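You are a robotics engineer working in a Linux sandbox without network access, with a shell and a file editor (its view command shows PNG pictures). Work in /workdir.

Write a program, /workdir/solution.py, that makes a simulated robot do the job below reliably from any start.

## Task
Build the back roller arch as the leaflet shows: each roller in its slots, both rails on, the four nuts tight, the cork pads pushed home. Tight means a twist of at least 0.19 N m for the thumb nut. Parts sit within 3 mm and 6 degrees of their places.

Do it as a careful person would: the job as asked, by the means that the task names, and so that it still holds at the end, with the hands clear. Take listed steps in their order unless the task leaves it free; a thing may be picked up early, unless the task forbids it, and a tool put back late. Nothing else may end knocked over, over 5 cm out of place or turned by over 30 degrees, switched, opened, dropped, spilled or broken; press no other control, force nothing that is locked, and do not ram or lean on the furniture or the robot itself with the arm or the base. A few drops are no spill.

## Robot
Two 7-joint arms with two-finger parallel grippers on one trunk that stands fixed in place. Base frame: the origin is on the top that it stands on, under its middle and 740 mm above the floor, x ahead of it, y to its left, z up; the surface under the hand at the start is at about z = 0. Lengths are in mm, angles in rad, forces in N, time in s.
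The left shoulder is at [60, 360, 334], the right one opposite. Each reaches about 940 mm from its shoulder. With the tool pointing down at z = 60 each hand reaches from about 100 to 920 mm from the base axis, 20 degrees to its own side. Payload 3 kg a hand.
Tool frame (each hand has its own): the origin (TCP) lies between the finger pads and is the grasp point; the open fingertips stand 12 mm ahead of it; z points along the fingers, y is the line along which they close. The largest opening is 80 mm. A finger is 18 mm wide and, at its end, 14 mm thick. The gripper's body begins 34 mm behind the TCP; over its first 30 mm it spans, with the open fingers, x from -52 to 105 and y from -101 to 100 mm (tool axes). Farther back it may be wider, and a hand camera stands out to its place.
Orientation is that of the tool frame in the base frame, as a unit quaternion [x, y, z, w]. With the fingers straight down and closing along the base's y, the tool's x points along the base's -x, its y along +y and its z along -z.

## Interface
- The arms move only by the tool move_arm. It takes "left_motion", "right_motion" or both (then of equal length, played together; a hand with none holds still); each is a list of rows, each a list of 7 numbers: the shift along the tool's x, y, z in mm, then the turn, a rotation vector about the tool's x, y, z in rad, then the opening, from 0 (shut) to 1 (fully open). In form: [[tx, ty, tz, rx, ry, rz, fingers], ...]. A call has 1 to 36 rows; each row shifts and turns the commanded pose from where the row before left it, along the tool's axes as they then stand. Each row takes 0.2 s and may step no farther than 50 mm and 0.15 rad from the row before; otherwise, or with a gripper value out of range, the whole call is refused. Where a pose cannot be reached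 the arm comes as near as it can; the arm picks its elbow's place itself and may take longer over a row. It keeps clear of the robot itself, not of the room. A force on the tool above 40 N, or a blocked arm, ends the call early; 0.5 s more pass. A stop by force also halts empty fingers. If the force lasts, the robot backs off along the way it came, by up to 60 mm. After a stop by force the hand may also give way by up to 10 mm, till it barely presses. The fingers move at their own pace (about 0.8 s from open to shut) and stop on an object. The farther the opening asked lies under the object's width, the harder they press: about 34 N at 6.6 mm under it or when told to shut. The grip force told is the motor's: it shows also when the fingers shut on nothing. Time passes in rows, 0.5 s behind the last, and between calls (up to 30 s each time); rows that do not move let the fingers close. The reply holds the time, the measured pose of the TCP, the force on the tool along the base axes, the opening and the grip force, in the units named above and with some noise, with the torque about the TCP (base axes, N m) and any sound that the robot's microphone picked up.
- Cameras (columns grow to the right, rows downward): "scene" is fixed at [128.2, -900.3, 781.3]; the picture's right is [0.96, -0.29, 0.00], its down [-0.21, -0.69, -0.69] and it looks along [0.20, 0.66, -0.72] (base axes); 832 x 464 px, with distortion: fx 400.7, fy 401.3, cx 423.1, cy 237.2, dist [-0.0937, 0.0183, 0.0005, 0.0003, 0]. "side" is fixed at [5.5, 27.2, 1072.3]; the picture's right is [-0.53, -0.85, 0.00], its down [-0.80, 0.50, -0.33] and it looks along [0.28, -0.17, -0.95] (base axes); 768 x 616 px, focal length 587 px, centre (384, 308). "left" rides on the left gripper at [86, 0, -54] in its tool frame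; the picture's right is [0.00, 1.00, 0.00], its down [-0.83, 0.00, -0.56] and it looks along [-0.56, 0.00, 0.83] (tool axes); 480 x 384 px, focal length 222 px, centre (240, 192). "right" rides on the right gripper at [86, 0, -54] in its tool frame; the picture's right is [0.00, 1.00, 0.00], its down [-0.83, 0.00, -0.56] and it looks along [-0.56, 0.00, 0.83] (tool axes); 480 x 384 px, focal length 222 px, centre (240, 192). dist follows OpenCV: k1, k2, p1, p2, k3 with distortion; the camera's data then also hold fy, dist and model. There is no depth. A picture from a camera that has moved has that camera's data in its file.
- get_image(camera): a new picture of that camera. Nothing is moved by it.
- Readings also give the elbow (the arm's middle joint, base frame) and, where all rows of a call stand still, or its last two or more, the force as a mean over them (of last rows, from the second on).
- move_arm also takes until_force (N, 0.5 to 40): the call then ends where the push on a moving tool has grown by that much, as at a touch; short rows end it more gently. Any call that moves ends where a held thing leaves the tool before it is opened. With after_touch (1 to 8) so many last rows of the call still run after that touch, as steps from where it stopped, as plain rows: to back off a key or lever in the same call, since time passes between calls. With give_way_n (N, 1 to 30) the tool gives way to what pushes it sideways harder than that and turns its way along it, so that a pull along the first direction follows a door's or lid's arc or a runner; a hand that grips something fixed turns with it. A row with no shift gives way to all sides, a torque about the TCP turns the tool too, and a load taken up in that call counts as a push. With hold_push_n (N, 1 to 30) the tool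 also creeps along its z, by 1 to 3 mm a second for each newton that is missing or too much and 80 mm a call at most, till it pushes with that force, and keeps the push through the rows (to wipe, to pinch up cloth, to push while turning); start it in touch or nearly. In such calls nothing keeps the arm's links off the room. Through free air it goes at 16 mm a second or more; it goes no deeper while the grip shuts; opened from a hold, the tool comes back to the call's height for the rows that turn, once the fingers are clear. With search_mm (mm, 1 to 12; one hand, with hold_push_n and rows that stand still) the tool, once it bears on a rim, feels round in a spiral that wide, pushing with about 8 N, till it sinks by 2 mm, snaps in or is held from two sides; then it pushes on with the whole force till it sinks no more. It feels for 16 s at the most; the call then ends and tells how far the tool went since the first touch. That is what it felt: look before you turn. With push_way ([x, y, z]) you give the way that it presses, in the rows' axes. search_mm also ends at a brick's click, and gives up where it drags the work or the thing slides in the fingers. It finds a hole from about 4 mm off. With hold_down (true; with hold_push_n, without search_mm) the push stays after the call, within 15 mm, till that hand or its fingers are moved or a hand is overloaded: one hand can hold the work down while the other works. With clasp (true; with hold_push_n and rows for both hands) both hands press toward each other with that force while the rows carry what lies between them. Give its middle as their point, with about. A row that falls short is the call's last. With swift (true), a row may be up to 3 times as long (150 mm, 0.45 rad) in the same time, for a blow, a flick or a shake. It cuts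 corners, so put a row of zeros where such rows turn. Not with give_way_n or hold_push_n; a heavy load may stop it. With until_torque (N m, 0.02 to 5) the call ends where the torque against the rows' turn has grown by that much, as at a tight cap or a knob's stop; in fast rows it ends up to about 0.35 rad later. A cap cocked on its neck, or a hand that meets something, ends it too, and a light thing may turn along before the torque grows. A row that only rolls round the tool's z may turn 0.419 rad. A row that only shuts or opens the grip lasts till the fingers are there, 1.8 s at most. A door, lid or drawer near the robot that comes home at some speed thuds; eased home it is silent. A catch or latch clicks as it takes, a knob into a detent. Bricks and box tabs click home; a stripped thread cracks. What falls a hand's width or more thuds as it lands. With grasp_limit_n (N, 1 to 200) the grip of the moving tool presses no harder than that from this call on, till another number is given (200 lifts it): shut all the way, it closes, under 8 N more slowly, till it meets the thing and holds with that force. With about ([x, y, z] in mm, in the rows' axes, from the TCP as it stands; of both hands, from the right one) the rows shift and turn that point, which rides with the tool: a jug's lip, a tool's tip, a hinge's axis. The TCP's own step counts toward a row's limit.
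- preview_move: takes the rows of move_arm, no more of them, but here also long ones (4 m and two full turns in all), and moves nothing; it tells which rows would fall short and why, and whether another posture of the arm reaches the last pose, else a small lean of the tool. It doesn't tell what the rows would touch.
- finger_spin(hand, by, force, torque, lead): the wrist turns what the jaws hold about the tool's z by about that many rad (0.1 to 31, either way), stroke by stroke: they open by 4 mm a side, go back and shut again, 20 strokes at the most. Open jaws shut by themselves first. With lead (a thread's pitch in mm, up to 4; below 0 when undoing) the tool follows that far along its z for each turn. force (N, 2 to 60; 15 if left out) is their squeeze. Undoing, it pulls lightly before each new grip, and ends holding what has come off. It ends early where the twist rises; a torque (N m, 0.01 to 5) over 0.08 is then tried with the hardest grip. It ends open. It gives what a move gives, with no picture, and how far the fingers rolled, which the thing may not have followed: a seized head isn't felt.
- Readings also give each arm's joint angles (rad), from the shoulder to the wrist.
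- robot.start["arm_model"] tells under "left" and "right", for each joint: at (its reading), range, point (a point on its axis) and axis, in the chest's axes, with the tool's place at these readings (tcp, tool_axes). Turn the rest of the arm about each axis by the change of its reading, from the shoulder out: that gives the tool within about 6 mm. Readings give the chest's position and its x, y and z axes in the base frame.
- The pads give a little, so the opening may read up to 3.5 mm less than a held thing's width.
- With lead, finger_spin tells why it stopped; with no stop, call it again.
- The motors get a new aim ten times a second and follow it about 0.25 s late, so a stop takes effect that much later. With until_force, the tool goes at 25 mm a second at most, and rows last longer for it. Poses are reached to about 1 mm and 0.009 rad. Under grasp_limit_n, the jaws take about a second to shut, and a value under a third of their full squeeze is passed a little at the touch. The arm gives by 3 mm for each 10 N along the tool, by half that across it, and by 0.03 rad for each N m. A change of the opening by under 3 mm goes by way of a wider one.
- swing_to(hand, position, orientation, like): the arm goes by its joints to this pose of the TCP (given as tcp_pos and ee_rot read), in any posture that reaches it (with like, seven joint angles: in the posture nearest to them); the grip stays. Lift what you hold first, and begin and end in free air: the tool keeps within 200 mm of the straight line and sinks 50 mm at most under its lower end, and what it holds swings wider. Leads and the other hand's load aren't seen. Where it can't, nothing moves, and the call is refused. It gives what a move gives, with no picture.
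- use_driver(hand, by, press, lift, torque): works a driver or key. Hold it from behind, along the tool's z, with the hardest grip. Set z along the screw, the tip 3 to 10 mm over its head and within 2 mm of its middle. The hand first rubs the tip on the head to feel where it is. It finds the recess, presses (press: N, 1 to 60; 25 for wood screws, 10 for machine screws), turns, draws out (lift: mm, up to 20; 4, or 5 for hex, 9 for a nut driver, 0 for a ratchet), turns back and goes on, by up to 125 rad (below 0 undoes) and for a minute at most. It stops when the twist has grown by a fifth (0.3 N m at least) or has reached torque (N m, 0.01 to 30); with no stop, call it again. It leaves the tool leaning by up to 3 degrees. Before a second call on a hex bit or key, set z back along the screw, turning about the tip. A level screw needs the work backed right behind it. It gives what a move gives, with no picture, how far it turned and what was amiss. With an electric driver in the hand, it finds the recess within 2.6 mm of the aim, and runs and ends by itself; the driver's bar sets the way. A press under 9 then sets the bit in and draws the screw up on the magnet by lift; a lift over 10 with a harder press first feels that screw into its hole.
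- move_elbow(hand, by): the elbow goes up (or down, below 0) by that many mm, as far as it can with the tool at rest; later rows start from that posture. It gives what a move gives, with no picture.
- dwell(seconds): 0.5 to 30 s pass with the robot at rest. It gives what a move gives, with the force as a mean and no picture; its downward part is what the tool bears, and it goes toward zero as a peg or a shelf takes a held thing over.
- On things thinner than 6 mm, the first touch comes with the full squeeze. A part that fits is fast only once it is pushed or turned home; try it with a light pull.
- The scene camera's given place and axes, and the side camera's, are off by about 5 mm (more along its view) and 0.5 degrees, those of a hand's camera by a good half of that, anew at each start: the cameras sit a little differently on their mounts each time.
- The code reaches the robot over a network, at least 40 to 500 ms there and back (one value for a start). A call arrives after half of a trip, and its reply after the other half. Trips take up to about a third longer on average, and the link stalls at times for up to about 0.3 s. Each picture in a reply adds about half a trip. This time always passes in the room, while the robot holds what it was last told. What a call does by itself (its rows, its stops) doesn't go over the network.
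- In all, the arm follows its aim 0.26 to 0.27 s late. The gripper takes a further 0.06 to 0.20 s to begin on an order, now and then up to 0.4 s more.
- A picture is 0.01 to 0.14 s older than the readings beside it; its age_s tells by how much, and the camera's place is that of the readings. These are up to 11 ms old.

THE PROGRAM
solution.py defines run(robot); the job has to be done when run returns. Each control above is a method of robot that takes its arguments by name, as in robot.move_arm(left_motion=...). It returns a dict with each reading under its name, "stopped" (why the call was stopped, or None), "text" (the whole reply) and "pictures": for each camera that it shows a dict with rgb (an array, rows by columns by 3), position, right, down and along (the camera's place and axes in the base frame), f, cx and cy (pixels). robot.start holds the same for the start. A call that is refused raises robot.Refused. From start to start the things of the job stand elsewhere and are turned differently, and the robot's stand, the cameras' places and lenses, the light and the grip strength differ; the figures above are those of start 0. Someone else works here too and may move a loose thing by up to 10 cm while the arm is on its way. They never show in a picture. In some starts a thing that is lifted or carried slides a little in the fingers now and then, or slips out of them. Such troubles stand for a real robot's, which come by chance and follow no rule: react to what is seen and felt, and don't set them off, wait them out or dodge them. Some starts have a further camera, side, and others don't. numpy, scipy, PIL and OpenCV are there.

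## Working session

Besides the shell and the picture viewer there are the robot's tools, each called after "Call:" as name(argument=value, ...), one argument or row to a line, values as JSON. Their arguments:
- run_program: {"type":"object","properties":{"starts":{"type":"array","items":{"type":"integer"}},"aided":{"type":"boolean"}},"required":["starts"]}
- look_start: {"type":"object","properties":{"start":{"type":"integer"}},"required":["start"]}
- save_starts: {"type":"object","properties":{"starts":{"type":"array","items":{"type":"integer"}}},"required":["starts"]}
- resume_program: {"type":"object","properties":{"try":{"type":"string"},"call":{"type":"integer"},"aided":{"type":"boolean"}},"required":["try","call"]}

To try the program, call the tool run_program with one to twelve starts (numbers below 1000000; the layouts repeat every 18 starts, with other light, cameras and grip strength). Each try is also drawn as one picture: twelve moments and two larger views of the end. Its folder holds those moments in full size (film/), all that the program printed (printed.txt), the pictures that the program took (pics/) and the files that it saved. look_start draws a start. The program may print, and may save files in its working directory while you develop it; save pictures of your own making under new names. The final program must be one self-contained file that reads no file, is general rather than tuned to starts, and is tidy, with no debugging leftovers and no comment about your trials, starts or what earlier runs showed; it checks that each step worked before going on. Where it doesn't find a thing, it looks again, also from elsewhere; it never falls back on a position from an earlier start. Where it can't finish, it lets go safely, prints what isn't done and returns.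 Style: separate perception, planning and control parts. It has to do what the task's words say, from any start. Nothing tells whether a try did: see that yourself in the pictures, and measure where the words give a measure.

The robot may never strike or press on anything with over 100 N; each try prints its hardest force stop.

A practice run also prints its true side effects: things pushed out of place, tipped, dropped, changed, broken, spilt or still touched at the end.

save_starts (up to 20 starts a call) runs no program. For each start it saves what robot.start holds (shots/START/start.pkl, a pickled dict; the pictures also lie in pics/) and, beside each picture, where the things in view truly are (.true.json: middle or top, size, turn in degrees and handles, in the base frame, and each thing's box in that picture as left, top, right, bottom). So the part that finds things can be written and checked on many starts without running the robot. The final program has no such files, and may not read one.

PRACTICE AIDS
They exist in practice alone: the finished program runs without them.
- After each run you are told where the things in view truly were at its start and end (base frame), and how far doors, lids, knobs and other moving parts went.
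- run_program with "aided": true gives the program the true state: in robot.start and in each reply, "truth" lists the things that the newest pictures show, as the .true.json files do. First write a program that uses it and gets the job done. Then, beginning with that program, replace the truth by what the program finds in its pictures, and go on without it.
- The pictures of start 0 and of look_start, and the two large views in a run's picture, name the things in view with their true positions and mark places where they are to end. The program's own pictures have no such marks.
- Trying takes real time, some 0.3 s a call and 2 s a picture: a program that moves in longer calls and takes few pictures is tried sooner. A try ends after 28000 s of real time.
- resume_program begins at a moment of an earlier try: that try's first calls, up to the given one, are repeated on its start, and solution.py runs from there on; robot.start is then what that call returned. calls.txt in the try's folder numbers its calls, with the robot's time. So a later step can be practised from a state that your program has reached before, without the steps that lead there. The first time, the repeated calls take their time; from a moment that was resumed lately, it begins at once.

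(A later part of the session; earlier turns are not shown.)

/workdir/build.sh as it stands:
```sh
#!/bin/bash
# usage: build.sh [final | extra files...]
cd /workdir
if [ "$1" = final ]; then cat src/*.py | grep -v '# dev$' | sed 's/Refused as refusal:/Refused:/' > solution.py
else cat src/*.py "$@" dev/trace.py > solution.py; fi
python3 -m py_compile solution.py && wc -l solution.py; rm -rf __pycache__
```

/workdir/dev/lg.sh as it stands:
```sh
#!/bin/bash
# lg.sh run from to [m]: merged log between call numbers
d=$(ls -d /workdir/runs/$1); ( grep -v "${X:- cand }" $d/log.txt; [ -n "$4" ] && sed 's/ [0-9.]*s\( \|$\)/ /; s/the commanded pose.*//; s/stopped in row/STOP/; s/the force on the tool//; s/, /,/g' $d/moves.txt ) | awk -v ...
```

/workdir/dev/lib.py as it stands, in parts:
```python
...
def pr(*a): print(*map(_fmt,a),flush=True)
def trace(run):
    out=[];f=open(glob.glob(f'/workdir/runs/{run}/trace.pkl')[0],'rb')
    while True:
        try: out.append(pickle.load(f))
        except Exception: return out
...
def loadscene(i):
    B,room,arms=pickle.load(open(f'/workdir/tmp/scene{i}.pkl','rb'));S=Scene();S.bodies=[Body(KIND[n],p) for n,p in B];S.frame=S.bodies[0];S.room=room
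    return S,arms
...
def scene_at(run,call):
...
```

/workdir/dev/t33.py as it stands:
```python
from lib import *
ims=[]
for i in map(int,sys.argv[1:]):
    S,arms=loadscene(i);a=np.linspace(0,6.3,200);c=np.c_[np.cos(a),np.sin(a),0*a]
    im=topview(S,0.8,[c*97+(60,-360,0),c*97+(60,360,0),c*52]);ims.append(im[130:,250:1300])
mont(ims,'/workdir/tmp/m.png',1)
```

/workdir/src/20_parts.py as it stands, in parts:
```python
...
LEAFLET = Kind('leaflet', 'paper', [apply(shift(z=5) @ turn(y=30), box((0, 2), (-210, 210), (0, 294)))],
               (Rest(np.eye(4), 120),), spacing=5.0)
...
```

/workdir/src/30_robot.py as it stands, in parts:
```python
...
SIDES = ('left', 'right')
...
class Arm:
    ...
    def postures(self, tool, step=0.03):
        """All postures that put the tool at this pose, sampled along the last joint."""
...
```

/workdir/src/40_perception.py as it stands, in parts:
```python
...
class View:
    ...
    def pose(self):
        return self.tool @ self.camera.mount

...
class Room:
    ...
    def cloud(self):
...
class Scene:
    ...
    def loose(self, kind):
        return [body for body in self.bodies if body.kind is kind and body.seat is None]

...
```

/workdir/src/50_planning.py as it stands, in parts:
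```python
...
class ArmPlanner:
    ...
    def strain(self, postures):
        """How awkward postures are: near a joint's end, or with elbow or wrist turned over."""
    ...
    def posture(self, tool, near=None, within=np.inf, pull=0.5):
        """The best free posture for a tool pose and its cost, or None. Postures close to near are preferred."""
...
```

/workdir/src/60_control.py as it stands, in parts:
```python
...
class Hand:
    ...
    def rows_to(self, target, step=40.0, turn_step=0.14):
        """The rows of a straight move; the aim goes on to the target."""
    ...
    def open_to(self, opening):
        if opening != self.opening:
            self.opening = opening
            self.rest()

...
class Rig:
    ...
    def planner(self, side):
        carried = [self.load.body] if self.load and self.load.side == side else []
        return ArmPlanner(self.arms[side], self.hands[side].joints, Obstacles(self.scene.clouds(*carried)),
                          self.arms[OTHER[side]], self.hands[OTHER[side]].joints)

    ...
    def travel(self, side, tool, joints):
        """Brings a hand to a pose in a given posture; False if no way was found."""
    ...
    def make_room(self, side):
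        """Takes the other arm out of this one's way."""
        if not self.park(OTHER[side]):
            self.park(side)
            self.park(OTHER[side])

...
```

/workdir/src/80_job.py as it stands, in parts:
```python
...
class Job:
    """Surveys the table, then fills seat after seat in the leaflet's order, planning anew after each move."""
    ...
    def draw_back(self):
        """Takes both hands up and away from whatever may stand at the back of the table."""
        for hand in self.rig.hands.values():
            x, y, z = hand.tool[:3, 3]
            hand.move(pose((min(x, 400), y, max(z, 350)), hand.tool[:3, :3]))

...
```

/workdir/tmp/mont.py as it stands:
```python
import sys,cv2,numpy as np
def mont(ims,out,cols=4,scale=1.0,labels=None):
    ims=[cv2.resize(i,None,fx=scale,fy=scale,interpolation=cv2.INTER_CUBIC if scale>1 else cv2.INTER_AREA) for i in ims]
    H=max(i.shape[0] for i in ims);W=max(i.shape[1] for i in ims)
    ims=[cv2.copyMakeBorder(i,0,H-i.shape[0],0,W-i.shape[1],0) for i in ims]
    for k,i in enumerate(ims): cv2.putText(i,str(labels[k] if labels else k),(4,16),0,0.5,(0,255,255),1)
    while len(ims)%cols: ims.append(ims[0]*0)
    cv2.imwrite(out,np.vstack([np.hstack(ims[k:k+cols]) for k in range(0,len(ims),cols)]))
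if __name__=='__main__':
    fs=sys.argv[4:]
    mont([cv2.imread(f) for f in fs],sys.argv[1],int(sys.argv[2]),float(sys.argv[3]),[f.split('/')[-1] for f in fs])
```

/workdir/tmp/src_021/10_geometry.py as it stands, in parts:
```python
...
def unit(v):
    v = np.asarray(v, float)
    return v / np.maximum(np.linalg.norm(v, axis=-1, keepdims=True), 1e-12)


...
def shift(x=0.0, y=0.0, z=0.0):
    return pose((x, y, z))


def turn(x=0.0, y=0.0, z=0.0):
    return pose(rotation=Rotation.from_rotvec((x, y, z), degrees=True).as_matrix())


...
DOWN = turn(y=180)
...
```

```bash
cd /workdir && grep -n "#452 \|#484 \|#519 \|#520 " runs/022_start76/moves.txt | cut -c1-420; W=150 X=" cand \| fit \|nudged" dev/lg.sh 022_start76 480 560 m | grep -v "move_ . 1 " | cut -c1-200; ls runs/022_start76/film
```

```text
369:848 #452 swing r 0 <664.2 -417.8 73.4|-0.1 0.8 -0.0> F [0.6, -0.2, 1.1] M [-0.01, -0.04, 0.05] gap 40.8 0.8s stopped (right hand): the force on the tool passed its limit at 40 N (the readings are from after the stop); the commanded pose is
393:899 #484 swing r 0 <664.4 -417.1 75.0|0.6 0.2 -0.2> F [-0.2, -0.9, -0.5] M [0.01, 0.02, 0.0] gap 40.8 0.9s stopped (right hand): the force on the tool passed its limit at 40 N (the readings are from after the stop); the commanded pose is
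419:952 #519 move_ r 7 <666.2 -413.0 98.9|-0.7 -0.2 0.0> F [-0.2, -0.5, 0.5] M [-0.02, 0.02, -0.01] gap 40.8 0.6s stopped in row 7 (right hand): the force on the tool passed its limit at 40 N (the readings are from after the stop); the commande
420:954 #520 swing r 0 <660.6 -416.9 100.0|-0.5 1.0 -0.1> F [-0.7, -0.2, 0.1] M [0.0, 0.03, 0.04] gap 40.8 0.5s stopped (right hand): the force on the tool passed its limit at 40 N (the readings are from after the stop); the commanded pose is
#480 swing r 0 <474.0 -181.4 261.6|60.0 14.1 0.1> F [-0.6,-0.6,0.4] M [0.02,0.03,-0.04] gap 40.8 
#482 PLAN nut<667.1 -413.4 0.0|0.5> right <667.1 -413.4 13.5|0.5> -> [166. -66.] <435.3 63.7 59.4|84.5> 1.44
#483 swing r 0 <474.4 -587.9 171.5|18.0 10.4 6.8> F [-0.3,-0.7,-0.1] M [0.03,-0.02,-0.01] gap 40.8 
#484 swing r 0 <664.4 -417.1 75.0|0.6 0.2 -0.2> F [-0.2,-0.9,-0.5] M [0.01,0.02,0.0] gap 40.8 stopped (right hand): passed its limit at 40 N (the read
#484 SETBACK an arm was stopped on its way
#485 swing r 0 <454.9 -545.8 128.9|-67.0 22.8 -10.8> F [0.5,-0.6,-0.2] M [0.01,0.03,0.02] gap 40.8 
#486 swing r 0 <317.2 -787.2 263.7|-59.3 5.5 8.7> F [-0.2,-0.2,0.2] M [0.0,0.0,-0.01] gap 40.8 
#487 swing l 0 <389.4 601.7 305.9|57.5 14.8 -10.6> F [0.0,0.4,0.5] M [-0.02,0.01,-0.03] gap 24.5 
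#488 swing l 0 <369.2 453.8 261.8|60.1 13.8 0.2> F [-0.1,-0.1,-0.6] M [-0.02,-0.02,0.01] gap 24.5 
#491 swing l 0 <413.6 209.4 261.3|29.9 13.8 -0.0> F [0.0,-0.9,0.4] M [0.03,0.01,-0.04] gap 24.5 
#494 swing l 0 <414.2 -35.5 261.6|0.0 13.8 0.0> F [-0.2,0.0,-1.2] M [-0.01,0.01,0.01] gap 24.5 
#497 swing l 0 <229.7 -35.4 256.0|-0.1 24.0 -0.0> F [-0.1,-0.4,0.9] M [-0.01,-0.01,-0.01] gap 24.5 
#500 swing l 0 <487.7 581.8 385.8|43.7 9.1 -10.5> F [-0.8,0.8,0.2] M [0.0,0.01,0.01] gap 24.5 
#501 swing l 0 <318.1 786.8 264.2|59.0 5.4 -8.6> F [0.0,-0.4,0.8] M [-0.03,-0.01,0.01] gap 24.5 
#502 swing r 0 <222.5 -742.9 255.7|-30.1 23.9 0.1> F [0.3,0.0,-0.2] M [0.05,0.01,0.04] gap 40.8 
#505 swing r 0 <413.5 -775.5 261.4|-0.0 13.9 -0.1> F [-0.8,0.2,-0.3] M [0.0,0.0,0.02] gap 40.8 
#508 swing r 0 <452.6 -496.4 255.9|29.7 24.0 -0.5> F [-0.1,0.4,0.1] M [-0.01,0.01,-0.03] gap 40.8 
#511 swing r 0 <413.1 -270.0 262.0|30.2 14.2 0.1> F [-0.2,-0.6,-0.3] M [0.03,-0.03,-0.04] gap 40.8 
#513 PLAN nut<666.8 -413.1 -0.0|-0.7> right <666.8 -413.1 13.5|-0.7> -> [166. -66.] <435.4 63.4 59.4|84.4> 1.44
#514 swing r 0 <565.1 -519.4 159.4|-1.0 0.0 0.3> F [-0.1,-0.2,0.8] M [0.03,0.03,0.05] gap 40.8 
#515 swing r 0 <666.8 -412.5 73.4|-0.7 -0.3 0.1> F [-1.9,-0.7,0.0] M [0.02,-0.34,-0.02] gap 40.8 
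#518 move_ r 2 <666.7 -412.7 67.3|-0.7 -0.2 -0.1> F [0.3,0.0,-0.4] M [0.02,-0.03,-0.01] gap 40.8 STOP 2 (right hand): passed its limit at 40 N (the re
#519 move_ r 7 <666.2 -413.0 98.9|-0.7 -0.2 0.0> F [-0.2,-0.5,0.5] M [-0.02,0.02,-0.01] gap 40.8 STOP 7 (right hand): passed its limit at 40 N (the re
#519 lost nut<666.9 -413.0 0.0|-0.7>
#519 SETBACK a nut could not be gripped
#520 swing r 0 <660.6 -416.9 100.0|-0.5 1.0 -0.1> F [-0.7,-0.2,0.1] M [0.0,0.03,0.04] gap 40.8 stopped (right hand): passed its limit at 40 N (the rea
#520 SETBACK an arm was stopped on its way
#521 swing r 0 <564.9 -505.1 292.6|-0.7 1.0 -0.2> F [0.9,-0.4,0.2] M [0.04,-0.02,0.0] gap 40.8 
#522 swing r 0 <317.8 -787.2 263.9|-59.2 5.6 8.6> F [1.3,0.0,-0.4] M [-0.01,-0.03,0.02] gap 40.8 
#523 swing l 0 <374.3 571.2 261.8|60.1 14.2 -0.0> F [0.5,-0.2,-0.5] M [0.02,0.02,0.01] gap 24.5 
#526 swing l 0 <417.4 328.6 261.7|30.2 14.0 -0.2> F [-0.3,-0.4,1.0] M [0.03,0.0,0.0] gap 24.5 
#529 swing l 0 <418.2 82.6 261.6|-0.1 14.0 -0.2> F [0.5,-0.2,-0.6] M [-0.02,0.02,-0.03] gap 24.5 
#532 swing l 0 <226.3 54.2 256.4|-30.1 24.0 -0.0> F [0.0,-0.2,-0.6] M [-0.04,0.01,-0.01] gap 24.5 
#535 swing l 0 <467.6 578.6 322.2|34.9 10.2 -11.9> F [-0.2,-0.6,0.1] M [0.0,0.01,-0.01] gap 24.5 
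#536 swing l 0 <317.6 787.4 263.6|59.2 5.7 -8.6> F [0.3,-0.3,0.6] M [0.0,0.0,0.02] gap 24.5 
#537 swing r 0 <226.3 -625.3 256.1|-30.0 23.9 0.1> F [0.8,-0.3,-0.2] M [-0.03,-0.02,0.02] gap 40.8 
#540 swing r 0 <416.0 -662.6 261.6|-30.3 14.0 -0.1> F [0.3,0.4,-0.2] M [-0.01,0.01,-0.04] gap 40.8 
#543 swing r 0 <464.0 -406.8 255.9|0.1 24.0 0.0> F [0.4,-0.3,-0.3] M [-0.01,0.02,0.01] gap 40.8 
#546 swing r 0 <455.9 -128.1 256.1|29.8 24.1 -0.5> F [-0.1,0.0,-0.7] M [0.0,0.01,0.01] gap 40.8 
#548 found nut<667.0 -413.2 -0.0|-2.1> 0.58 0.19 ERR [ 0. -0.2 -0.5]
#548 PLAN nut<421.2 -342.9 0.0|-4.7> left <421.2 -342.9 13.5|-34.7> -> [166. -66.] <435.3 63.6 59.4|-110.6> 2.02
#550 swing r 0 <317.1 -787.3 263.8|-59.3 5.3 8.5> F [-0.5,0.3,0.2] M [-0.03,-0.05,0.0] gap 40.8 
#551 swing l 0 <316.6 597.0 265.8|58.0 48.3 -13.8> F [-0.4,0.4,-0.4] M [0.0,-0.04,0.01] gap 40.3 
#552 swing l 0 <510.9 217.5 446.7|28.9 36.5 -48.6> F [0.0,-1.6,0.5] M [-0.01,0.0,-0.01] gap 40.3 
#553 swing l 0 <421.1 -342.0 73.3|-34.8 0.1 0.2> F [-0.7,0.7,0.6] M [-0.02,0.0,0.03] gap 40.3 
#556 move_ l 2 <421.3 -341.6 57.7|-34.8 0.1 0.2> F [-0.3,1.1,-0.2] M [0.02,-0.02,0.03] gap 40.3 
#557 move_ l 6 <421.2 -341.1 33.8|-34.8 0.0 0.1> F [0.0,0.1,-0.2] M [0.04,0.0,-0.01] gap 40.3 
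#558 move_ l 6 <420.9 -342.4 13.1|-34.8 0.1 0.2> F [0.1,0.3,-0.2] M [-0.02,0.02,0.01] gap 40.3 
#560 move_ l 11 <421.7 -341.5 63.0|-34.8 0.1 0.2> F [-0.7,0.2,-0.8] M [-0.04,0.03,0.01] gap 25.0 
00_0s.png
01_37s.png
02_84s.png
03_133s.png
04_190s.png
05_267s.png
06_420s.png
07_587s.png
08_727s.png
09_850s.png
10_1051s.png
11_1217s.png
```

View /workdir/runs/022_start76/film.png

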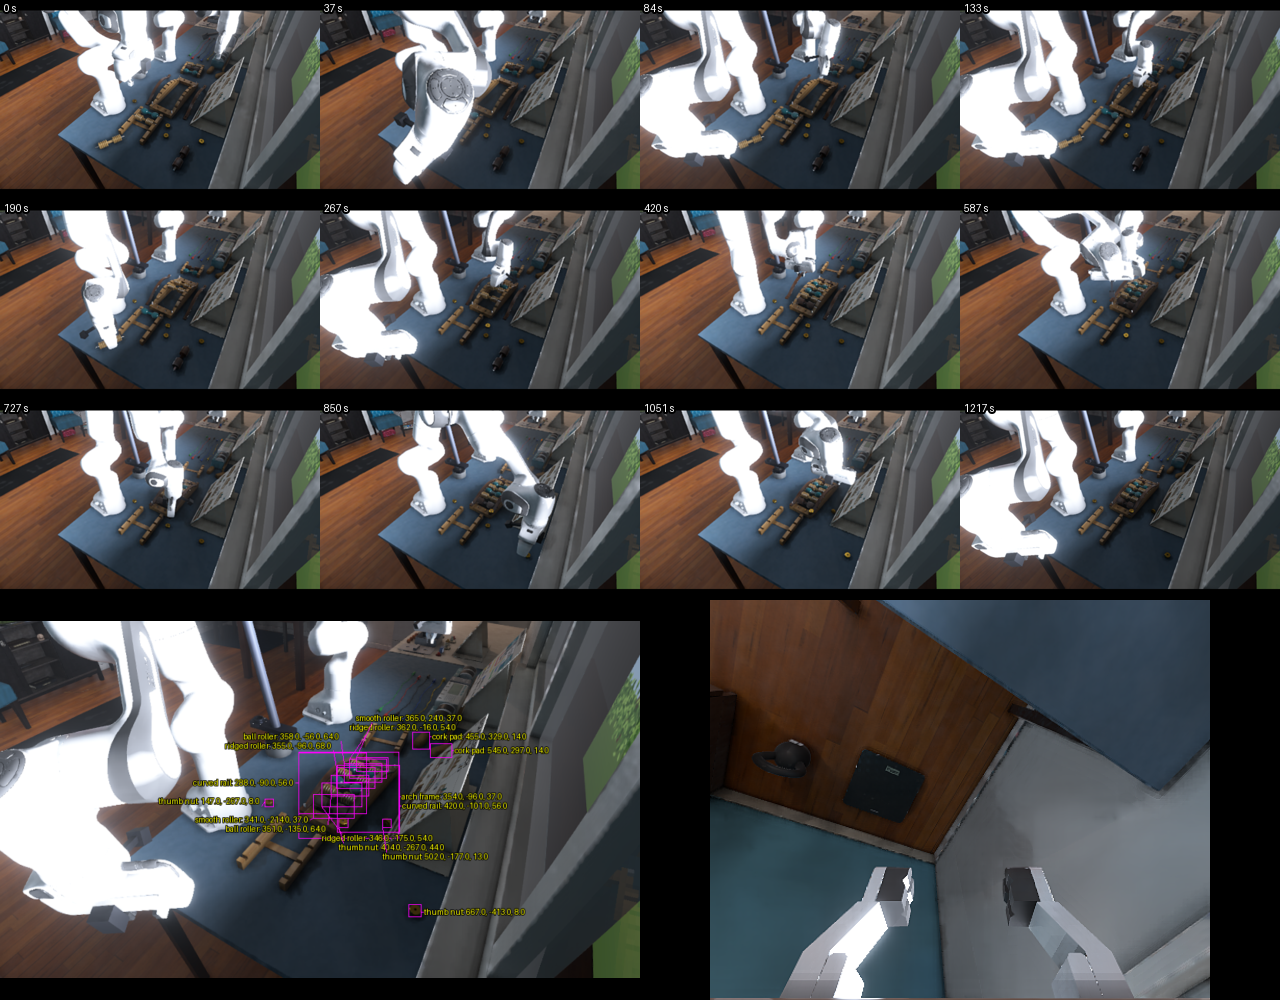

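```bash
cd /workdir/dev && sed -n 20,100p lib.py && cat > t37.py <<'E'
from lib import *
def wall(S): return S.room.grid[...,0][S.room.heights>=700].min(), S.room.grid[:,0,0][(S.room.heights>=700).all(1)].min(initial=9999)
pr(wall(scene_at('022_start76',450)))
for i in range(18):
    S,_=loadscene(i);L=S.loose(LEAFLET);pr(i,wall(S),L and L[0].cloud[:,0].max())
E
python3 t37.py
```

```text
def trace(run):
    out=[];f=open(glob.glob(f'/workdir/runs/{run}/trace.pkl')[0],'rb')
    while True:
        try: out.append(pickle.load(f))
        except Exception: return out
OTHER=dict(left='right',right='left')
TRUEKIND={'arch frame':FRAME,'smooth roller':SMOOTH,'ridged roller':RIDGED,'ball roller':BALL,'curved rail':RAIL,'cork pad':PAD,'thumb nut':NUT}
def truebody(t):
    k=TRUEKIND[t['name']];T=turn(z=t['yaw']+(90 if k in ROLLERS or k is PAD else 0));T[:3,3]=t['centre']-k.middle
    return Body(k,T)
def truths(T):
    d={}
    for n,k,r in T:
        if isinstance(r,dict):
            for t in r.get('truth',[]):
                if t['name'] in TRUEKIND: d[t['name'],tuple(np.round(np.array(t['centre'])/1))]=truebody(t)
    return list(d.values())
def shots(T):
    out=[];last=T[0][2]
    for i,(n,k,r) in enumerate(T):
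        if n=='get_image' and k['camera'] in SIDES:
            p=dict(r['pictures'][k['camera']]);p['rgb']=cv2.imdecode(p['rgb'],1);out.append((k['camera'],p,last,i))
        elif isinstance(r,dict) and 'left_tcp_pos' in r: last=r
    return out
SURVEYS=sorted([d.split('/')[-1] for d in glob.glob('/workdir/runs/009*')+glob.glob('/workdir/runs/01[01]_*')],key=lambda s:int(s.split('start')[1])%18)
def mkviews(T,cams=None):
    st=T[0][2];arms={s:Arm(st['arm_model'][s],st['chest position']) for s in SIDES};cams=cams or {s:Camera() for s in SIDES};V=[]
    for s,p,last,i in shots(T):
        o=OTHER[s];A=arms[s]
        balls=np.vstack([POLE,A.base,arms[o].base,arms[o].balls(last[o+'_joint angles']),A.balls(last[s+'_joint angles'])[A.part_of_ball<5]])
        v=View(cams[s],p,last[s+'_tcp_pos'],last[s+'_finger_gap'],balls);v.call=i;v.side=s;v.truth=T[i][2].get('truth');V.append(v)
    return V,cams,arms
def overlay(v,bodies,sc=2):
    im=cv2.resize(v.image[...,::-1].astype(np.uint8),None,fx=sc,fy=sc,interpolation=cv2.INTER_CUBIC)
    for b in bodies:
        some=outline(b,v,[o for o in bodies if o is not b])
        if len(some)<1: continue
        m=match_edges(b,v,some,1.5)
        for q,d,w in zip(v.project(m.points),m.offsets,m.weights):
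            cv2.circle(im,tuple((((q+.5)*sc-.5)*16).round().astype(int)),8,(0,255,0) if w>0.2 and abs(d)<0.6 else (0,0,255),-1,16,4)
    return im
cv2.setNumThreads(1)
KIND={k.name:k for k in (FRAME,*ROLLERS,RAIL,NUT,PAD,*RACKS,LEAFLET)}
def loadscene(i):
    B,room,arms=pickle.load(open(f'/workdir/tmp/scene{i}.pkl','rb'));S=Scene();S.bodies=[Body(KIND[n],p) for n,p in B];S.frame=S.bodies[0];S.room=room
    return S,arms
def topview(S,sc=0.33,extra=()):
    r=S.room;im=np.zeros(r.heights.shape+(3,),np.uint8);im[r.bare]=(90,60,40)
    col=cv2.applyColorMap(np.uint8(np.clip(r.heights,0,255)),cv2.COLORMAP_JET);im[r.heights>0]=col[r.heights>0]
    im=cv2.resize(im,None,fx=6*sc,fy=6*sc,interpolation=cv2.INTER_NEAREST)
    for P,c in [(b.cloud,(255,255,255)) for b in S.bodies]+[(e,(0,255,0)) for e in extra]:
        q=np.clip(((P[:,:2]-r.grid[0,0]+3)*sc).astype(int),0,np.array(im.shape[:2])-1);im[q[:,0],q[:,1]]=c
    return np.ascontiguousarray(im[::-1,::-1])
def scene_at(run,call):
    f=open(glob.glob(f'/workdir/runs/{run}/scenes.pkl')[0],'rb');room=Room.__new__(Room);vars(room).update(pickle.load(f));last=None
    while True:
        try: x=pickle.load(f)
        except Exception: break
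        if x[0]<=call or last is None: last=x
    S=Scene();S.room=room
    for n,p,s in last[1]:
        b=Body(KIND[n],p);S.bodies.append(b)
        if s is not None: b.seat=[q for q in STEPS[b.kind] if np.allclose(q,s)][0]
    S.frame=S.bodies[0]
    for s,(m,t) in last[2].items(): S.cameras[s].mount,S.cameras[s].tints=m,list(t)
    return S
def armsof(T):
    st=T[0][2];return {s:Arm(st['arm_model'][s],st['chest position']) for s in SIDES}
def state_at(T,call):
    last=T[0][2]
    for n,k,r in T[:call+1]:
        if isinstance(r,dict) and 'left_tcp_pos' in r: last=r
    return last
[672.00 738.00]
0 [672.00 738.00] 669.03
1 [672.00 738.00] 671.90
2 [672.00 738.00] 671.86
3 [672.00 738.00] 673.94
4 [672.00 738.00] 668.10
5 [672.00 738.00] 675.18
6 [672.00 738.00] 657.60
7 [672.00 738.00] 658.34
8 [672.00 738.00] 659.14
9 [672.00 738.00] 674.10
10 [672.00 738.00] 670.06
11 [672.00 738.00] 652.26
12 [672.00 738.00] 675.20
13 [672.00 738.00] 650.49
14 [672.00 738.00] 674.46
15 [672.00 738.00] 662.80
16 [672.00 738.00] 675.06
17 [672.00 738.00] 673.47
```

View /workdir/runs/022_start76/film/09_850s.png

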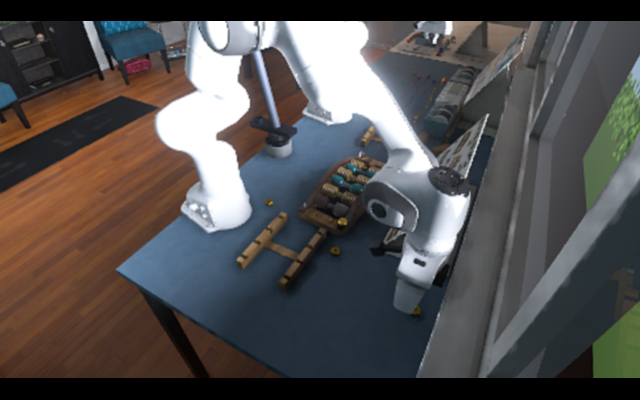

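```bash
cd /workdir && W=150 X=" fit \|nudged" dev/lg.sh 022_start76 560 585 m | grep -v "cand" | head -30; for f in $(grep -l "slipped" runs/*/log.txt); do d=$(dirname $f); for n in $(grep "slipped" $f | awk '{print substr($2,2)}'); do echo $d $(grep "#$n SETBACK" $f); grep " #$((n-2)) \| #$((n-3)) \| #$((n-1)) " $d/moves.txt | sed 's/F \[.*gap/gap/' | cut -c1-110; done; done
```

```text
#560 move_ l 11 <421.7 -341.5 63.0|-34.8 0.1 0.2> F [-0.7,0.2,-0.8] M [-0.04,0.03,0.01] gap 25.0 
#561 move_ l 1 <421.7 -341.6 63.0|-34.8 0.1 0.2> F [0.1,-0.1,-1.0] M [-0.01,0.01,0.03] gap 25.0 
#562 swing l 0 <488.5 -170.4 247.2|-73.3 -1.2 -1.0> F [-1.1,1.2,0.4] M [0.02,-0.02,0.01] gap 0.0 heard: thud stopped (left hand): the held thing left 
#563 move_ l 3 <488.5 -170.5 246.9|-73.3 -1.0 -1.0> F [0.3,0.2,0.2] M [0.01,-0.03,0.0] gap 0.0 
#563 lost nut<488.2 -171.0 233.9|-43.2 -0.5 -1.7>
#563 SETBACK a nut slipped out of the fingers
#564 swing l 0 <352.6 229.4 259.8|-41.6 0.7 7.2> F [-0.1,-0.6,0.4] M [0.0,0.01,-0.01] gap 0.0 
#565 swing l 0 <317.4 787.8 263.7|59.3 5.5 -8.7> F [-0.5,-0.6,-0.2] M [-0.01,-0.02,0.0] gap 0.0 
#566 swing r 0 <427.4 -205.7 170.6|30.2 -16.1 -0.0> F [-0.1,-0.2,-0.7] M [-0.02,0.02,-0.01] gap 40.8 
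#567 move_ r 1 <427.5 -205.9 170.8|30.1 -16.1 -0.0> F [0.1,0.7,0.3] M [0.0,0.0,-0.02] gap 40.8 
#569 swing r 0 <460.4 -122.7 175.7|120.3 24.0 0.1> F [0.5,-0.4,-0.4] M [0.01,0.02,-0.02] gap 40.8 
#570 move_ r 1 <460.3 -122.6 175.8|120.0 24.0 0.0> F [0.6,-0.2,0.6] M [-0.03,0.03,0.0] gap 40.8 
#572 swing r 0 <488.5 -226.6 256.1|-90.2 24.1 0.0> F [0.1,0.1,0.2] M [-0.03,-0.02,-0.02] gap 40.8 
#573 move_ r 1 <488.5 -226.6 255.9|-90.1 24.0 -0.0> F [-0.8,0.4,-0.4] M [0.01,0.01,0.0] gap 40.8 
#575 swing r 0 <438.2 -229.2 239.8|-43.9 23.4 0.7> F [-0.1,-0.4,0.0] M [-0.04,0.01,0.02] gap 40.8 
#576 swing r 0 <537.1 -198.1 256.2|-29.8 24.0 -0.0> F [-0.3,0.8,0.7] M [0.01,0.01,0.0] gap 40.8 
#577 move_ r 1 <536.9 -198.3 256.1|-29.9 24.0 0.0> F [0.7,-0.4,0.7] M [0.01,0.01,0.02] gap 40.8 
#578 PLAN nut<667.0 -413.2 -0.0|-2.1> right <667.0 -413.2 13.5|12.9> -> [166. -66.] <435.3 63.6 59.4|84.4> 4.42
#579 swing r 0 <485.4 -230.6 293.7|-29.9 23.8 0.4> F [-0.2,0.2,0.1] M [0.02,0.01,0.01] gap 40.8 
#580 swing r 0 <551.4 -453.7 173.3|13.1 -0.2 -0.0> F [-0.2,-0.1,0.8] M [-0.02,0.01,0.0] gap 40.8 
#581 swing r 0 <661.0 -415.2 79.9|12.5 0.4 1.0> F [-1.7,0.2,0.1] M [-0.02,-0.05,-0.01] gap 40.8 stopped (right hand): passed its limit at 40 N (the re
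#581 SETBACK an arm was stopped on its way
#582 swing r 0 <582.5 -427.0 158.1|-33.8 5.2 16.3> F [0.9,0.0,-0.4] M [-0.03,-0.01,-0.01] gap 40.8 
#583 swing r 0 <317.2 -787.5 263.6|-59.3 5.6 8.9> F [0.3,0.3,-0.2] M [0.03,0.0,-0.02] gap 40.8 
#584 swing l 0 <366.0 548.5 256.1|30.1 23.8 -0.2> F [0.1,0.3,0.8] M [0.01,-0.01,0.05] gap 0.0 
#585 move_ l 1 <365.8 548.5 255.9|30.1 23.8 -0.2> F [0.4,0.1,-0.3] M [0.03,0.01,-0.03] gap 0.0 
runs/015_start45 273 #165 SETBACK a ball roller slipped out of the fingers
268 #162 move_ l 12 <295.7 64.6 24.8|179.5 -0.1 7.8> gap 27.6 0.8s
269 #163 move_ l 1 <295.7 64.6 24.8|179.5 -0.1 7.8> gap 13.0 0.9s
271 #164 move_ l 10 <294.8 64.0 61.5|179.8 0.1 8.3> gap 0.0 1.0s stopped in row 9 (left hand): the held thing 
runs/015_start45 704 #425 SETBACK a rail slipped out of the fingers
698 #422 move_ l 1 <475.5 -298.1 102.8|-88.9 -0.1 6.3> gap 17.7 0.5s
701 #423 swing r 0 <270.0 -793.9 301.3|-64.7 6.2 -10.0> gap 0.0 2.6s
702 #424 swing l 0 <433.2 -286.6 135.2|-90.3 -0.1 6.2> gap 17.6 1.9s
runs/015_start52 347 #199 SETBACK a ball roller slipped out of the fingers
341 #196 move_ l 12 <300.9 -410.0 30.9|-178.5 0.0 7.9> gap 28.2 0.8s
342 #197 move_ l 1 <301.0 -409.9 30.7|-178.5 0.0 7.9> gap 13.0 0.7s
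345 #198 move_ l 10 <302.1 -409.3 80.0|-178.5 0.0 7.9> gap 0.0 1.6s stopped in row 10 (left hand): the held th
runs/015_start52 741 #439 SETBACK a rail slipped out of the fingers
736 #436 move_ r 12 <528.3 -588.9 52.9|29.9 -0.0 0.1> gap 27.8 1.2s
737 #437 move_ r 1 <528.3 -588.8 52.8|29.9 -0.0 -0.0> gap 17.7 0.8s
740 #438 move_ r 11 <528.9 -588.3 102.8|30.4 0.1 0.1> gap 0.1 2.1s stopped in row 11 (right hand): the held th
runs/015_start52 1046 #568 SETBACK a rail slipped out of the fingers
1043 #565 move_ l 2 <264.9 -220.2 112.9|-86.7 16.0 4.6> gap 16.7 1.1s
1044 #566 move_ l 2 <264.4 -218.8 112.8|-86.7 15.8 4.3> gap 16.7 0.9s
1045 #567 move_ l 2 <265.3 -219.1 111.7|-86.7 15.5 4.9> gap 16.7 0.8s
runs/021_start65 182 #115 SETBACK a ridged roller slipped out of the fingers
177 #112 move_ l 1 <326.5 -15.1 22.6|-179.5 -0.1 -0.1> gap 12.9 0.5s
179 #113 move_ l 11 <326.5 -16.3 54.2|-179.5 -0.1 -0.0> gap 0.0 1.7s stopped in row 9 (left hand): the held th
181 #114 move_ l 4 <326.3 -16.0 54.1|-179.5 -0.1 -0.1> gap 0.0 0.4s
runs/022_start76 1030 #563 SETBACK a thumb nut slipped out of the fingers
1025 #560 move_ l 11 <421.7 -341.5 63.0|-34.8 0.1 0.2> gap 25.0 2.3s
1026 #561 move_ l 1 <421.7 -341.6 63.0|-34.8 0.1 0.2> gap 25.0 0.7s
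1029 #562 swing l 0 <488.5 -170.4 247.2|-73.3 -1.2 -1.0> gap 0.0 1.5s heard: thud stopped (left hand): the hel
```

```bash
cd /workdir && W=180 X=" cand \|nudged" dev/lg.sh 022_start73 561 576 m | grep -v "move_ . 1 " | head -32; echo; W=200 X=" cand \|nudged" dev/lg.sh 022_start73 612 623 m | grep -v "#61[23] fit"| tail -22
```

```text
#562 swing r 0 <192.4 -166.5 191.8|-55.1 -17.7 30.6> F [0.3,-0.2,-0.4] M [0.03,-0.02,0.04] gap 39.9 
#563 REFUSED swing_to it found no way there; nothing moved
#564 move_ r 16 <174.0 -269.7 85.9|-111.1 -17.3 2.9> F [-0.7,-0.2,0.1] M [-0.03,-0.01,0.05] gap 39.9 right hand out of reach,approached as far as the arm can: row 15 (row 15: the a
#565 REFUSED swing_to it found no way there; nothing moved
#566 move_ r 2 <174.1 -269.6 85.9|-111.1 -17.3 2.9> F [0.1,0.1,-1.0] M [0.01,-0.01,-0.03] gap 39.9 right hand out of reach,approached as far as the arm can: row 1 (row 1: the arm w
#567 REFUSED swing_to it found no way there; nothing moved
#568 move_ r 2 <174.1 -269.6 85.9|-111.1 -17.3 2.9> F [0.4,0.2,-0.1] M [-0.01,-0.04,-0.03] gap 39.9 right hand out of reach,approached as far as the arm can: row 1 (row 1: the arm 
#568 SETBACK an arm found no way
#568 PLAN nut<157.3 -288.3 0.0|0.4> right <158.3 -287.4 15.8|-134.6 -20.0 -0.0> -> aside <421.0 59.0 18.8|135.0 -20.0 0.0> 25.87
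#569 REFUSED swing_to it found no way there; nothing moved
#570 move_ r 6 <174.1 -269.6 85.9|-111.1 -17.3 2.9> F [-0.6,0.3,0.4] M [0.0,0.03,0.01] gap 39.9 right hand out of reach,approached as far as the arm can: row 1 (row 1: the arm woul
#571 REFUSED swing_to it found no way there; nothing moved
#572 move_ r 6 <174.1 -269.6 85.9|-111.1 -17.3 2.9> F [-0.5,-0.1,-0.2] M [-0.01,0.01,0.0] gap 39.9 right hand out of reach,approached as far as the arm can: row 1 (row 1: the arm w
#573 REFUSED swing_to it found no way there; nothing moved
#574 move_ r 6 <174.1 -269.6 85.9|-111.1 -17.3 2.9> F [-0.6,-0.7,-0.2] M [0.0,0.0,0.01] gap 39.9 right hand out of reach,approached as far as the arm can: row 1 (row 1: the arm wou
#574 SETBACK an arm found no way
#574 PLAN nut<157.3 -288.3 0.0|0.4> right <158.0 -287.2 15.8|-119.6 -20.0 -0.0> -> aside <421.0 59.0 18.8|135.0 -20.0 0.0> 31.21
#575 REFUSED swing_to it found no way there; nothing moved
#576 move_ r 2 <174.1 -269.6 85.9|-111.1 -17.3 2.9> F [-1.5,-0.2,0.0] M [0.01,0.02,-0.02] gap 39.9 right hand out of reach,approached as far as the arm can: row 1 (row 1: the arm w

#613 swing r 0 <399.9 -168.4 256.2|29.8 24.0 -0.3> F [-0.2,0.7,0.6] M [-0.01,0.02,0.0] gap 39.9 
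#614 move_ r 1 <399.9 -169.1 256.2|30.1 23.9 0.1> F [-0.2,0.2,-0.1] M [0.02,0.0,-0.01] gap 39.9 
#615 fit frame<349.3 -179.5 -0.0|86.9> [0.69 0.02] sup 0.57 s 0.09 ERR [0.4 0.5 1.4]
#615 fit leaflet<522.0 -179.9 0.0|-0.1> [0.48 0.10] sup 0.90 s 0.29 
#615 fit long rack<295.2 -505.1 0.0|-90.2> [0.52 0.16] sup 0.41 s 0.07 
#615 fit pad<471.7 126.0 0.0|-26.5> [0.19 0.24] sup 0.80 s 0.23 ERR [-0.3 -0. 0.2] yaw -0.5 tilt 0
#615 fit pad<466.1 242.6 0.0|3.1> [0.08 0.02] sup 0.70 s 0.21 ERR [0.1 0.6 0.2]
#615 fit nut<157.7 -287.8 0.0|1.1> [0.63 0.69] sup 0.69 s 0.26 ERR [-0.3 0.2 -0.5]
#615 fit short rack<279.0 110.8 0.0|-83.3> [0.64 0.10] sup 0.40 s 0.08 
#615 PLAN nut<157.7 -287.8 0.0|1.1> right <160.3 -287.8 16.4|1.1 40.0 -0.0> -> aside <478.7 32.2 19.4|120.0 40.0 -0.0> 35.05
#616 swing r 0 <279.1 -158.7 255.3|38.6 43.3 20.2> F [0.3,-1.1,0.6] M [0.02,-0.01,-0.02] gap 39.9 
#617 swing r 0 <173.1 -287.3 71.5|1.4 40.1 0.4> F [-0.2,-1.0,-0.6] M [0.03,0.0,-0.01] gap 39.9 
#618 move_ r 1 <173.1 -287.2 71.6|1.1 39.9 -0.1> F [-0.3,-0.1,0.7] M [0.0,-0.02,0.01] gap 39.9 
#619 fit nut<157.2 -288.5 0.0|0.0> [0.79 1.12] sup 0.50 s 0.15 ERR [-0.8 -0.5 -0.5]
#620 move_ r 2 <172.2 -288.3 56.6|1.0 40.0 -0.2> F [-0.6,0.6,0.4] M [-0.01,0.0,-0.01] gap 39.9 
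#621 move_ r 5 <173.0 -288.2 54.4|1.0 39.9 -0.2> F [0.6,-0.2,0.0] M [0.0,0.0,-0.02] gap 39.9 right hand out of reach,approached as far as the arm can: row 2 (row 2: the arm would meet the robot's body
#622 move_ r 7 <185.0 -287.3 109.5|1.0 39.8 -0.2> F [-0.1,0.2,0.7] M [-0.03,-0.02,0.01] gap 39.9 
#622 lost nut<157.2 -288.5 0.0|1.1>
#622 SETBACK a nut could not be gripped
#623 swing r 0 <265.4 -334.2 304.3|0.9 39.6 -0.3> F [-0.1,0.6,0.7] M [-0.01,-0.01,0.02] gap 39.9 
```

```bash
cd /workdir/dev && cat t25.py t26.py; python3 t33.py 1; python3 - <<'E'
from lib import *
T=trace('022_start73')
for c in (564,621):
    r=T[c][2];print(r['right_joint angles'],[l for l in r['text'].split('\n') if 'reach' in l][0][:400])
E
```

```text
from lib import *
# self-collision events versus my model
def pairs(A,q,O,qo):
    b=A.balls(q);part=A.part_of_ball;out={}
    tg={'ownbase':A.base,'own01':b[part<=1],'obase':O.base,'o01':O.balls(qo)[O.part_of_ball<=1],'o2+':O.balls(qo)[O.part_of_ball>1],'pole':POLE}
    for n,t in tg.items():
        for p in range(4 if n.startswith('own') else 2,8): out[n,p]=ball_gaps(b[part==p],t)
    return out
ev=[];ok=[]
for run in sorted(glob.glob('/workdir/runs/0[12]*')):
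    if not os.path.exists(run+'/trace.pkl'): continue
    T=trace(run.split('/')[-1]);arms=armsof(T)
    for i,(n,k,r) in enumerate(T):
        if isinstance(r,dict) and n in('move_arm','swing_to'):
            h=k.get('hand') or ('left' if 'left_motion' in k else 'right')
            row=(run[-11:],i,h,np.array(r[h+'_joint angles']),np.array(r[OTHER[h]+'_joint angles']),r[h+'_finger_gap'])
            if "robot's body" in r['text'] or 'other arm' in r['text']: ev.append(row+([l for l in r['text'].split('\n') if "robot's body" in l or 'other arm' in l][0][-75:],))
            else: ok.append(row)
pickle.dump((ev,ok,arms),open('/workdir/tmp/selfcol.pkl','wb'))
for run,i,h,q,qo,g,tx in ev:
    P=pairs(arms[h],q,arms[OTHER[h]],qo);s=sorted(P,key=P.get)[:3]
    pr(run,i,h[0],arms[h].tool(q),' '.join('%s/%d:%.0f'%(*x,P[x]) for x in s),tx[-32:])
print(len(ok))
from lib import *
exec(open('/workdir/dev/t25.py').read().split('ev=[]')[0].split('import *')[1])
ev,ok,arms=pickle.load(open('/workdir/tmp/selfcol.pkl','rb'))
seen={};
for row in ok: seen.setdefault((row[2],tuple((row[3]/0.03).round())),row)
R=[(pairs(arms[h],q,arms[OTHER[h]],qo),run,i,h,q) for run,i,h,q,qo,g in seen.values()]
for key in [('obase',7),('obase',6),('o01',4),('o01',5),('o01',6),('o01',7),('ownbase',7),('own01',4),('own01',5),('own01',7),('pole',7),('pole',4),('pole',3),('pole',2),('o2+',7),('o2+',4)]:
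    s=sorted(R,key=lambda r:r[0][key])[:5]
    pr(key,[int(r[0][key]) for r in s],s[0][1],s[0][2],s[0][3],arms[s[0][3]].tool(s[0][4]))
[0.258, 0.265, 0.819, 2.852, 2.522, -0.489, 0.485] right hand out of reach, approached as far as the arm can: row 15 (row 15: the arm would meet the robot's body; short by 10.0 mm and 0.087 rad)
[2.105, 0.724, -1.339, 2.979, 1.105, 1.264, -0.511] right hand out of reach, approached as far as the arm can: row 2 (row 2: the arm would meet the robot's body; short by 5.0 mm and 0.0 rad)
```

View /workdir/tmp/m.png

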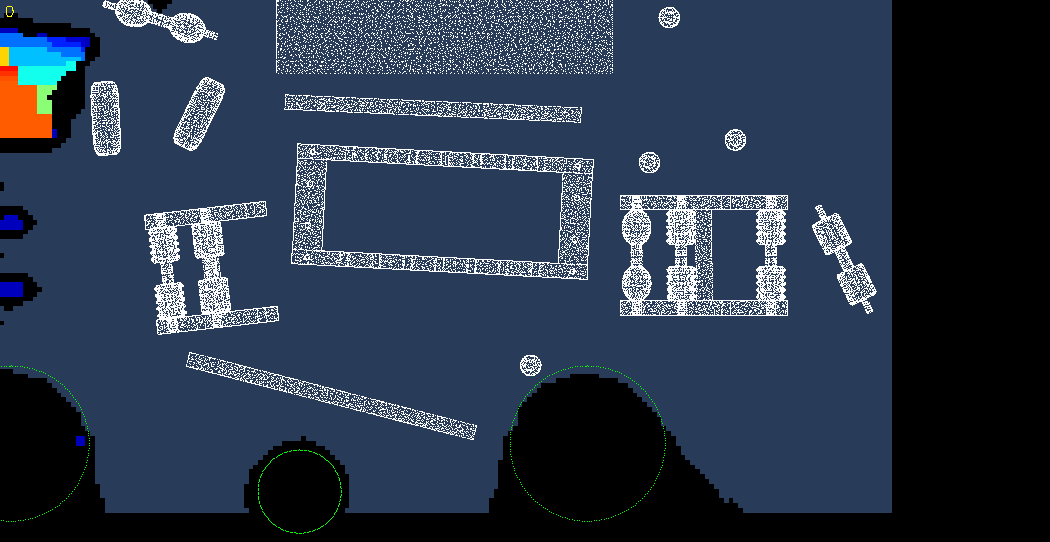

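```bash
cd /workdir/dev && cat trace.py | head -80; grep -l preview_move ../runs/*/solution.py | head -3; grep -h -A3 "preview" ../runs/00*/printed.txt | head -8 | cut -c1-400
```

```text
# ---- development wrapper (not part of the final program) ----
import pickle as _pickle, time as _time, traceback as _tb
np.set_printoptions(precision=2, suppress=True, linewidth=200)
_LOG = open('log.txt', 'w'); _NOW = [0.0, 0]
def _fmt(a):
    if isinstance(a, np.ndarray) and a.shape == (4, 4):
        return '<%.1f %.1f %.1f|%.1f %.1f %.1f>' % (*a[:3, 3], *Rotation.from_matrix(a[:3, :3] @ (DOWN[:3, :3] if a[2, 2] < -0.2 else np.eye(3))).as_euler('ZYX', degrees=True))
    if isinstance(a, Body): return a.kind.name + _fmt(a.pose)
    if isinstance(a, (float, np.floating)): return '%.2f' % a
    if isinstance(a, (list, tuple)): return '[' + ' '.join(map(_fmt, a)) + ']'
    return str(a)
def note(*a): print('%.0f #%d' % tuple(_NOW), *map(_fmt, a), file=_LOG, flush=True)
_TK = {'frame': 'arch frame', 'rail': 'curved rail'}
def versus(body, views):
    ts = [t for v in views for t in (getattr(v, 'truth', None) or []) if t['name'] == _TK.get(body.kind.name, body.kind.name)]
    if not ts: return ''
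    t = min(ts, key=lambda t: length(body.middle - t['centre']))
    dy = (heading(body.pose) - t['yaw'] + 45) % 90 - 45 if body.kind is not NUT else 0
    return 'ERR %s yaw %.1f tilt %s' % ((body.middle - t['centre']).round(1), dy, t.get('tilt'))
def note_plan(job, p):
    S = job.scene
    if not hasattr(note_plan, 'f'): note_plan.f = open('scenes.pkl', 'wb'); _pickle.dump({k: v for k, v in vars(S.room).items() if k != 'cloud'}, note_plan.f)
    _pickle.dump((_NOW[1], [(b.kind.name, b.pose, b.seat) for b in S.bodies], {s: (c.mount, c.tints) for s, c in S.cameras.items()}), note_plan.f); note_plan.f.flush()
    if p is None: return
    if isinstance(p, Shove): note('PLAN shove', p.body, p.start.side, p.start.tool, p.way, p.cost)
    else: note('PLAN', type(p).__name__, p.body, p.put.side, p.pick and p.pick.tool, '->', 'aside' if p.seat is None else p.seat[:2, 3], p.put.tool, p.cost)
class _Traced:
    def __init__(s, robot):
        s.r = robot; s.start = robot.start; s.Refused = robot.Refused; s.f = open('trace.pkl', 'wb'); s.c = open('moves.txt', 'w')
        _pickle.dump(('start', {}, {k: v for k, v in robot.start.items() if k != 'pictures'}), s.f)
    def __getattr__(s, name):
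        def call(**k):
            _NOW[1] += 1; t0 = _time.time()
            try: r = getattr(s.r, name)(**k)
            except s.r.Refused as e:
                _pickle.dump((name, k, str(e)), s.f); raise
            keep = dict(r)
            if name == 'get_image':
                for p in r['pictures'].values(): p['truth'] = r.get('truth')
                keep['pictures'] = {c: dict(p, rgb=cv2.imencode('.png', p['rgb'])[1]) for c, p in r['pictures'].items()}
            elif 't' in r:
                _NOW[0] = r['t']; h = k.get('hand') or ('left' if 'left_motion' in k else 'right')
                say = [l for l in r['text'].split('\n') if not l.startswith(('left_', 'right_', 'chest', 't:', 'left joints', 'right joints', 'stops so', 'truth'))]
                print('%.0f #%d' % tuple(_NOW), name[:5], h[0], len(k.get(h + '_motion', [])), _fmt(pose(r[h + '_tcp_pos'], Rotation.from_quat(r[h + '_ee_rot']).as_matrix())), 'F', r[h + '_force'], 'M', r[h + '_wrist_torque'], 'gap', r[h + '_finger_gap'], '%.1fs' % (_time.time() - t0), *[x[:130] for x in say], file=s.c, flush=True)
            _pickle.dump((name, k, keep), s.f); s.f.flush()
            return r
        return call
_run = run
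def run(robot):
    t0, c0 = _time.time(), _time.process_time()
    try: _run(_Traced(robot))
    except Exception:
        note(_tb.format_exc()); raise SystemExit('CRASH ' + _tb.format_exc()[-200:])
    finally: note('real', _time.time() - t0, 'cpu', _time.process_time() - c0)
../runs/008_start0/solution.py
```

```bash
cd /workdir && cat > dev/probe.py <<'E'

def run(robot):
    import pickle, re
    job = Job(robot); rig = job.rig; out = []
    job.draw_back()
    for side in SIDES:
        hand = rig.hands[side]; rig.make_room(side); hand.open_to(40)
        for pitch in (0, -20, 20, 40):
            for yaw in range(0, 360, 30):
                tool = shift(300, -190, 230) @ turn(z=yaw) @ turn(y=pitch) @ DOWN
                low = pose((215, -248, 60), tool[:3, :3]); P = rig.planner(side)
                qs = P.arm.postures(low)
                if not len(qs): continue
                c = P.posture(tool, qs[np.argmin(P.strain(qs))], pull=3)
                if not c or not rig.travel(side, tool, c[0]): continue
                for z in (14, 70):
                    u = unit((98, 72, 0)); aim = hand.aim
                    at = lambda r: pose(np.array((60, -360, z)) + r * u, tool[:3, :3])
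                    rows = hand.rows_to(at(290), step=1000) + hand.rows_to(at(230), step=1000)
                    for r in range(226, 92, -4): rows += hand.rows_to(at(r), step=1000)
                    hand.aim = aim
                    try: tx = robot.r.preview_move(**{side + '_motion': rows})['text']
                    except robot.Refused as e: tx = 'refused ' + str(e)
                    out.append((side, pitch, yaw, z, hand.joints, tx))
    pickle.dump(out, open('probe.pkl', 'wb'))
E
./build.sh dev/probe.py
```

```text
2326 solution.py
```

Call:
run_program(
  starts=[1],
  aided=true,
)

```text
start 1: the program ran to its end; ended at 328 s after 297 calls; force stops 0; side effects: none; picture: runs/023_start1/film.png
truly, at the start (base frame, mm): arch frame middle [350.0, -178.0, 37.0], turned -93.0 degrees; smooth roller middle [279.0, 110.0, 24.0], turned -83.0 degrees; ridged roller middle [273.0, 166.0, 24.0], turned -83.0 degrees; ball roller middle [295.0, -422.0, 24.0], turned -90.0 degrees; ridged roller middle [295.0, -477.0, 24.0], turned -90.0 degrees; ball roller middle [590.0, 173.0, 17.0], turned -16.0 degrees; ridged roller middle [295.0, -589.0, 24.0], turned -90.0 degrees; smooth roller middle [290.0, -681.0, 18.0], turned 116.0 degrees; curved rail middle [119.0, -40.0, 26.0], turned 76.0 degrees; cork pad middle [472.0, 126.0, 14.0], turned -116.0 degrees; curved rail middle [478.0, -166.0, 26.0], turned -93.0 degrees; cork pad middle [466.0, 242.0, 14.0], turned -87.0 degrees; thumb nut middle [439.0, -544.0, 8.0], turned -71.0 degrees; thumb nut middle [158.0, -288.0, 8.0], turned -61.0 degrees; thumb nut middle [411.0, -437.0, 8.0], turned -47.0 degrees; thumb nut middle [592.0, -462.0, 8.0], turned 164.0 degrees
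truly, at the end (base frame, mm): arch frame middle [350.0, -178.0, 37.0], turned -93.0 degrees; smooth roller middle [279.0, 110.0, 24.0], turned -83.0 degrees; ridged roller middle [273.0, 166.0, 24.0], turned -83.0 degrees; ball roller middle [295.0, -422.0, 24.0], turned -90.0 degrees; ridged roller middle [295.0, -477.0, 24.0], turned -90.0 degrees; ball roller middle [590.0, 173.0, 17.0], turned -16.0 degrees; ridged roller middle [295.0, -589.0, 24.0], turned -90.0 degrees; smooth roller middle [290.0, -681.0, 18.0], turned 116.0 degrees; curved rail middle [119.0, -40.0, 26.0], turned 76.0 degrees; cork pad middle [472.0, 126.0, 14.0], turned -116.0 degrees; curved rail middle [478.0, -166.0, 26.0], turned -93.0 degrees; cork pad middle [466.0, 242.0, 14.0], turned -87.0 degrees; thumb nut middle [439.0, -544.0, 8.0], turned -71.0 degrees; thumb nut middle [158.0, -288.0, 8.0], turned -61.0 degrees; thumb nut middle [411.0, -437.0, 8.0], turned -47.0 degrees; thumb nut middle [592.0, -462.0, 8.0], turned 164.0 degrees
```

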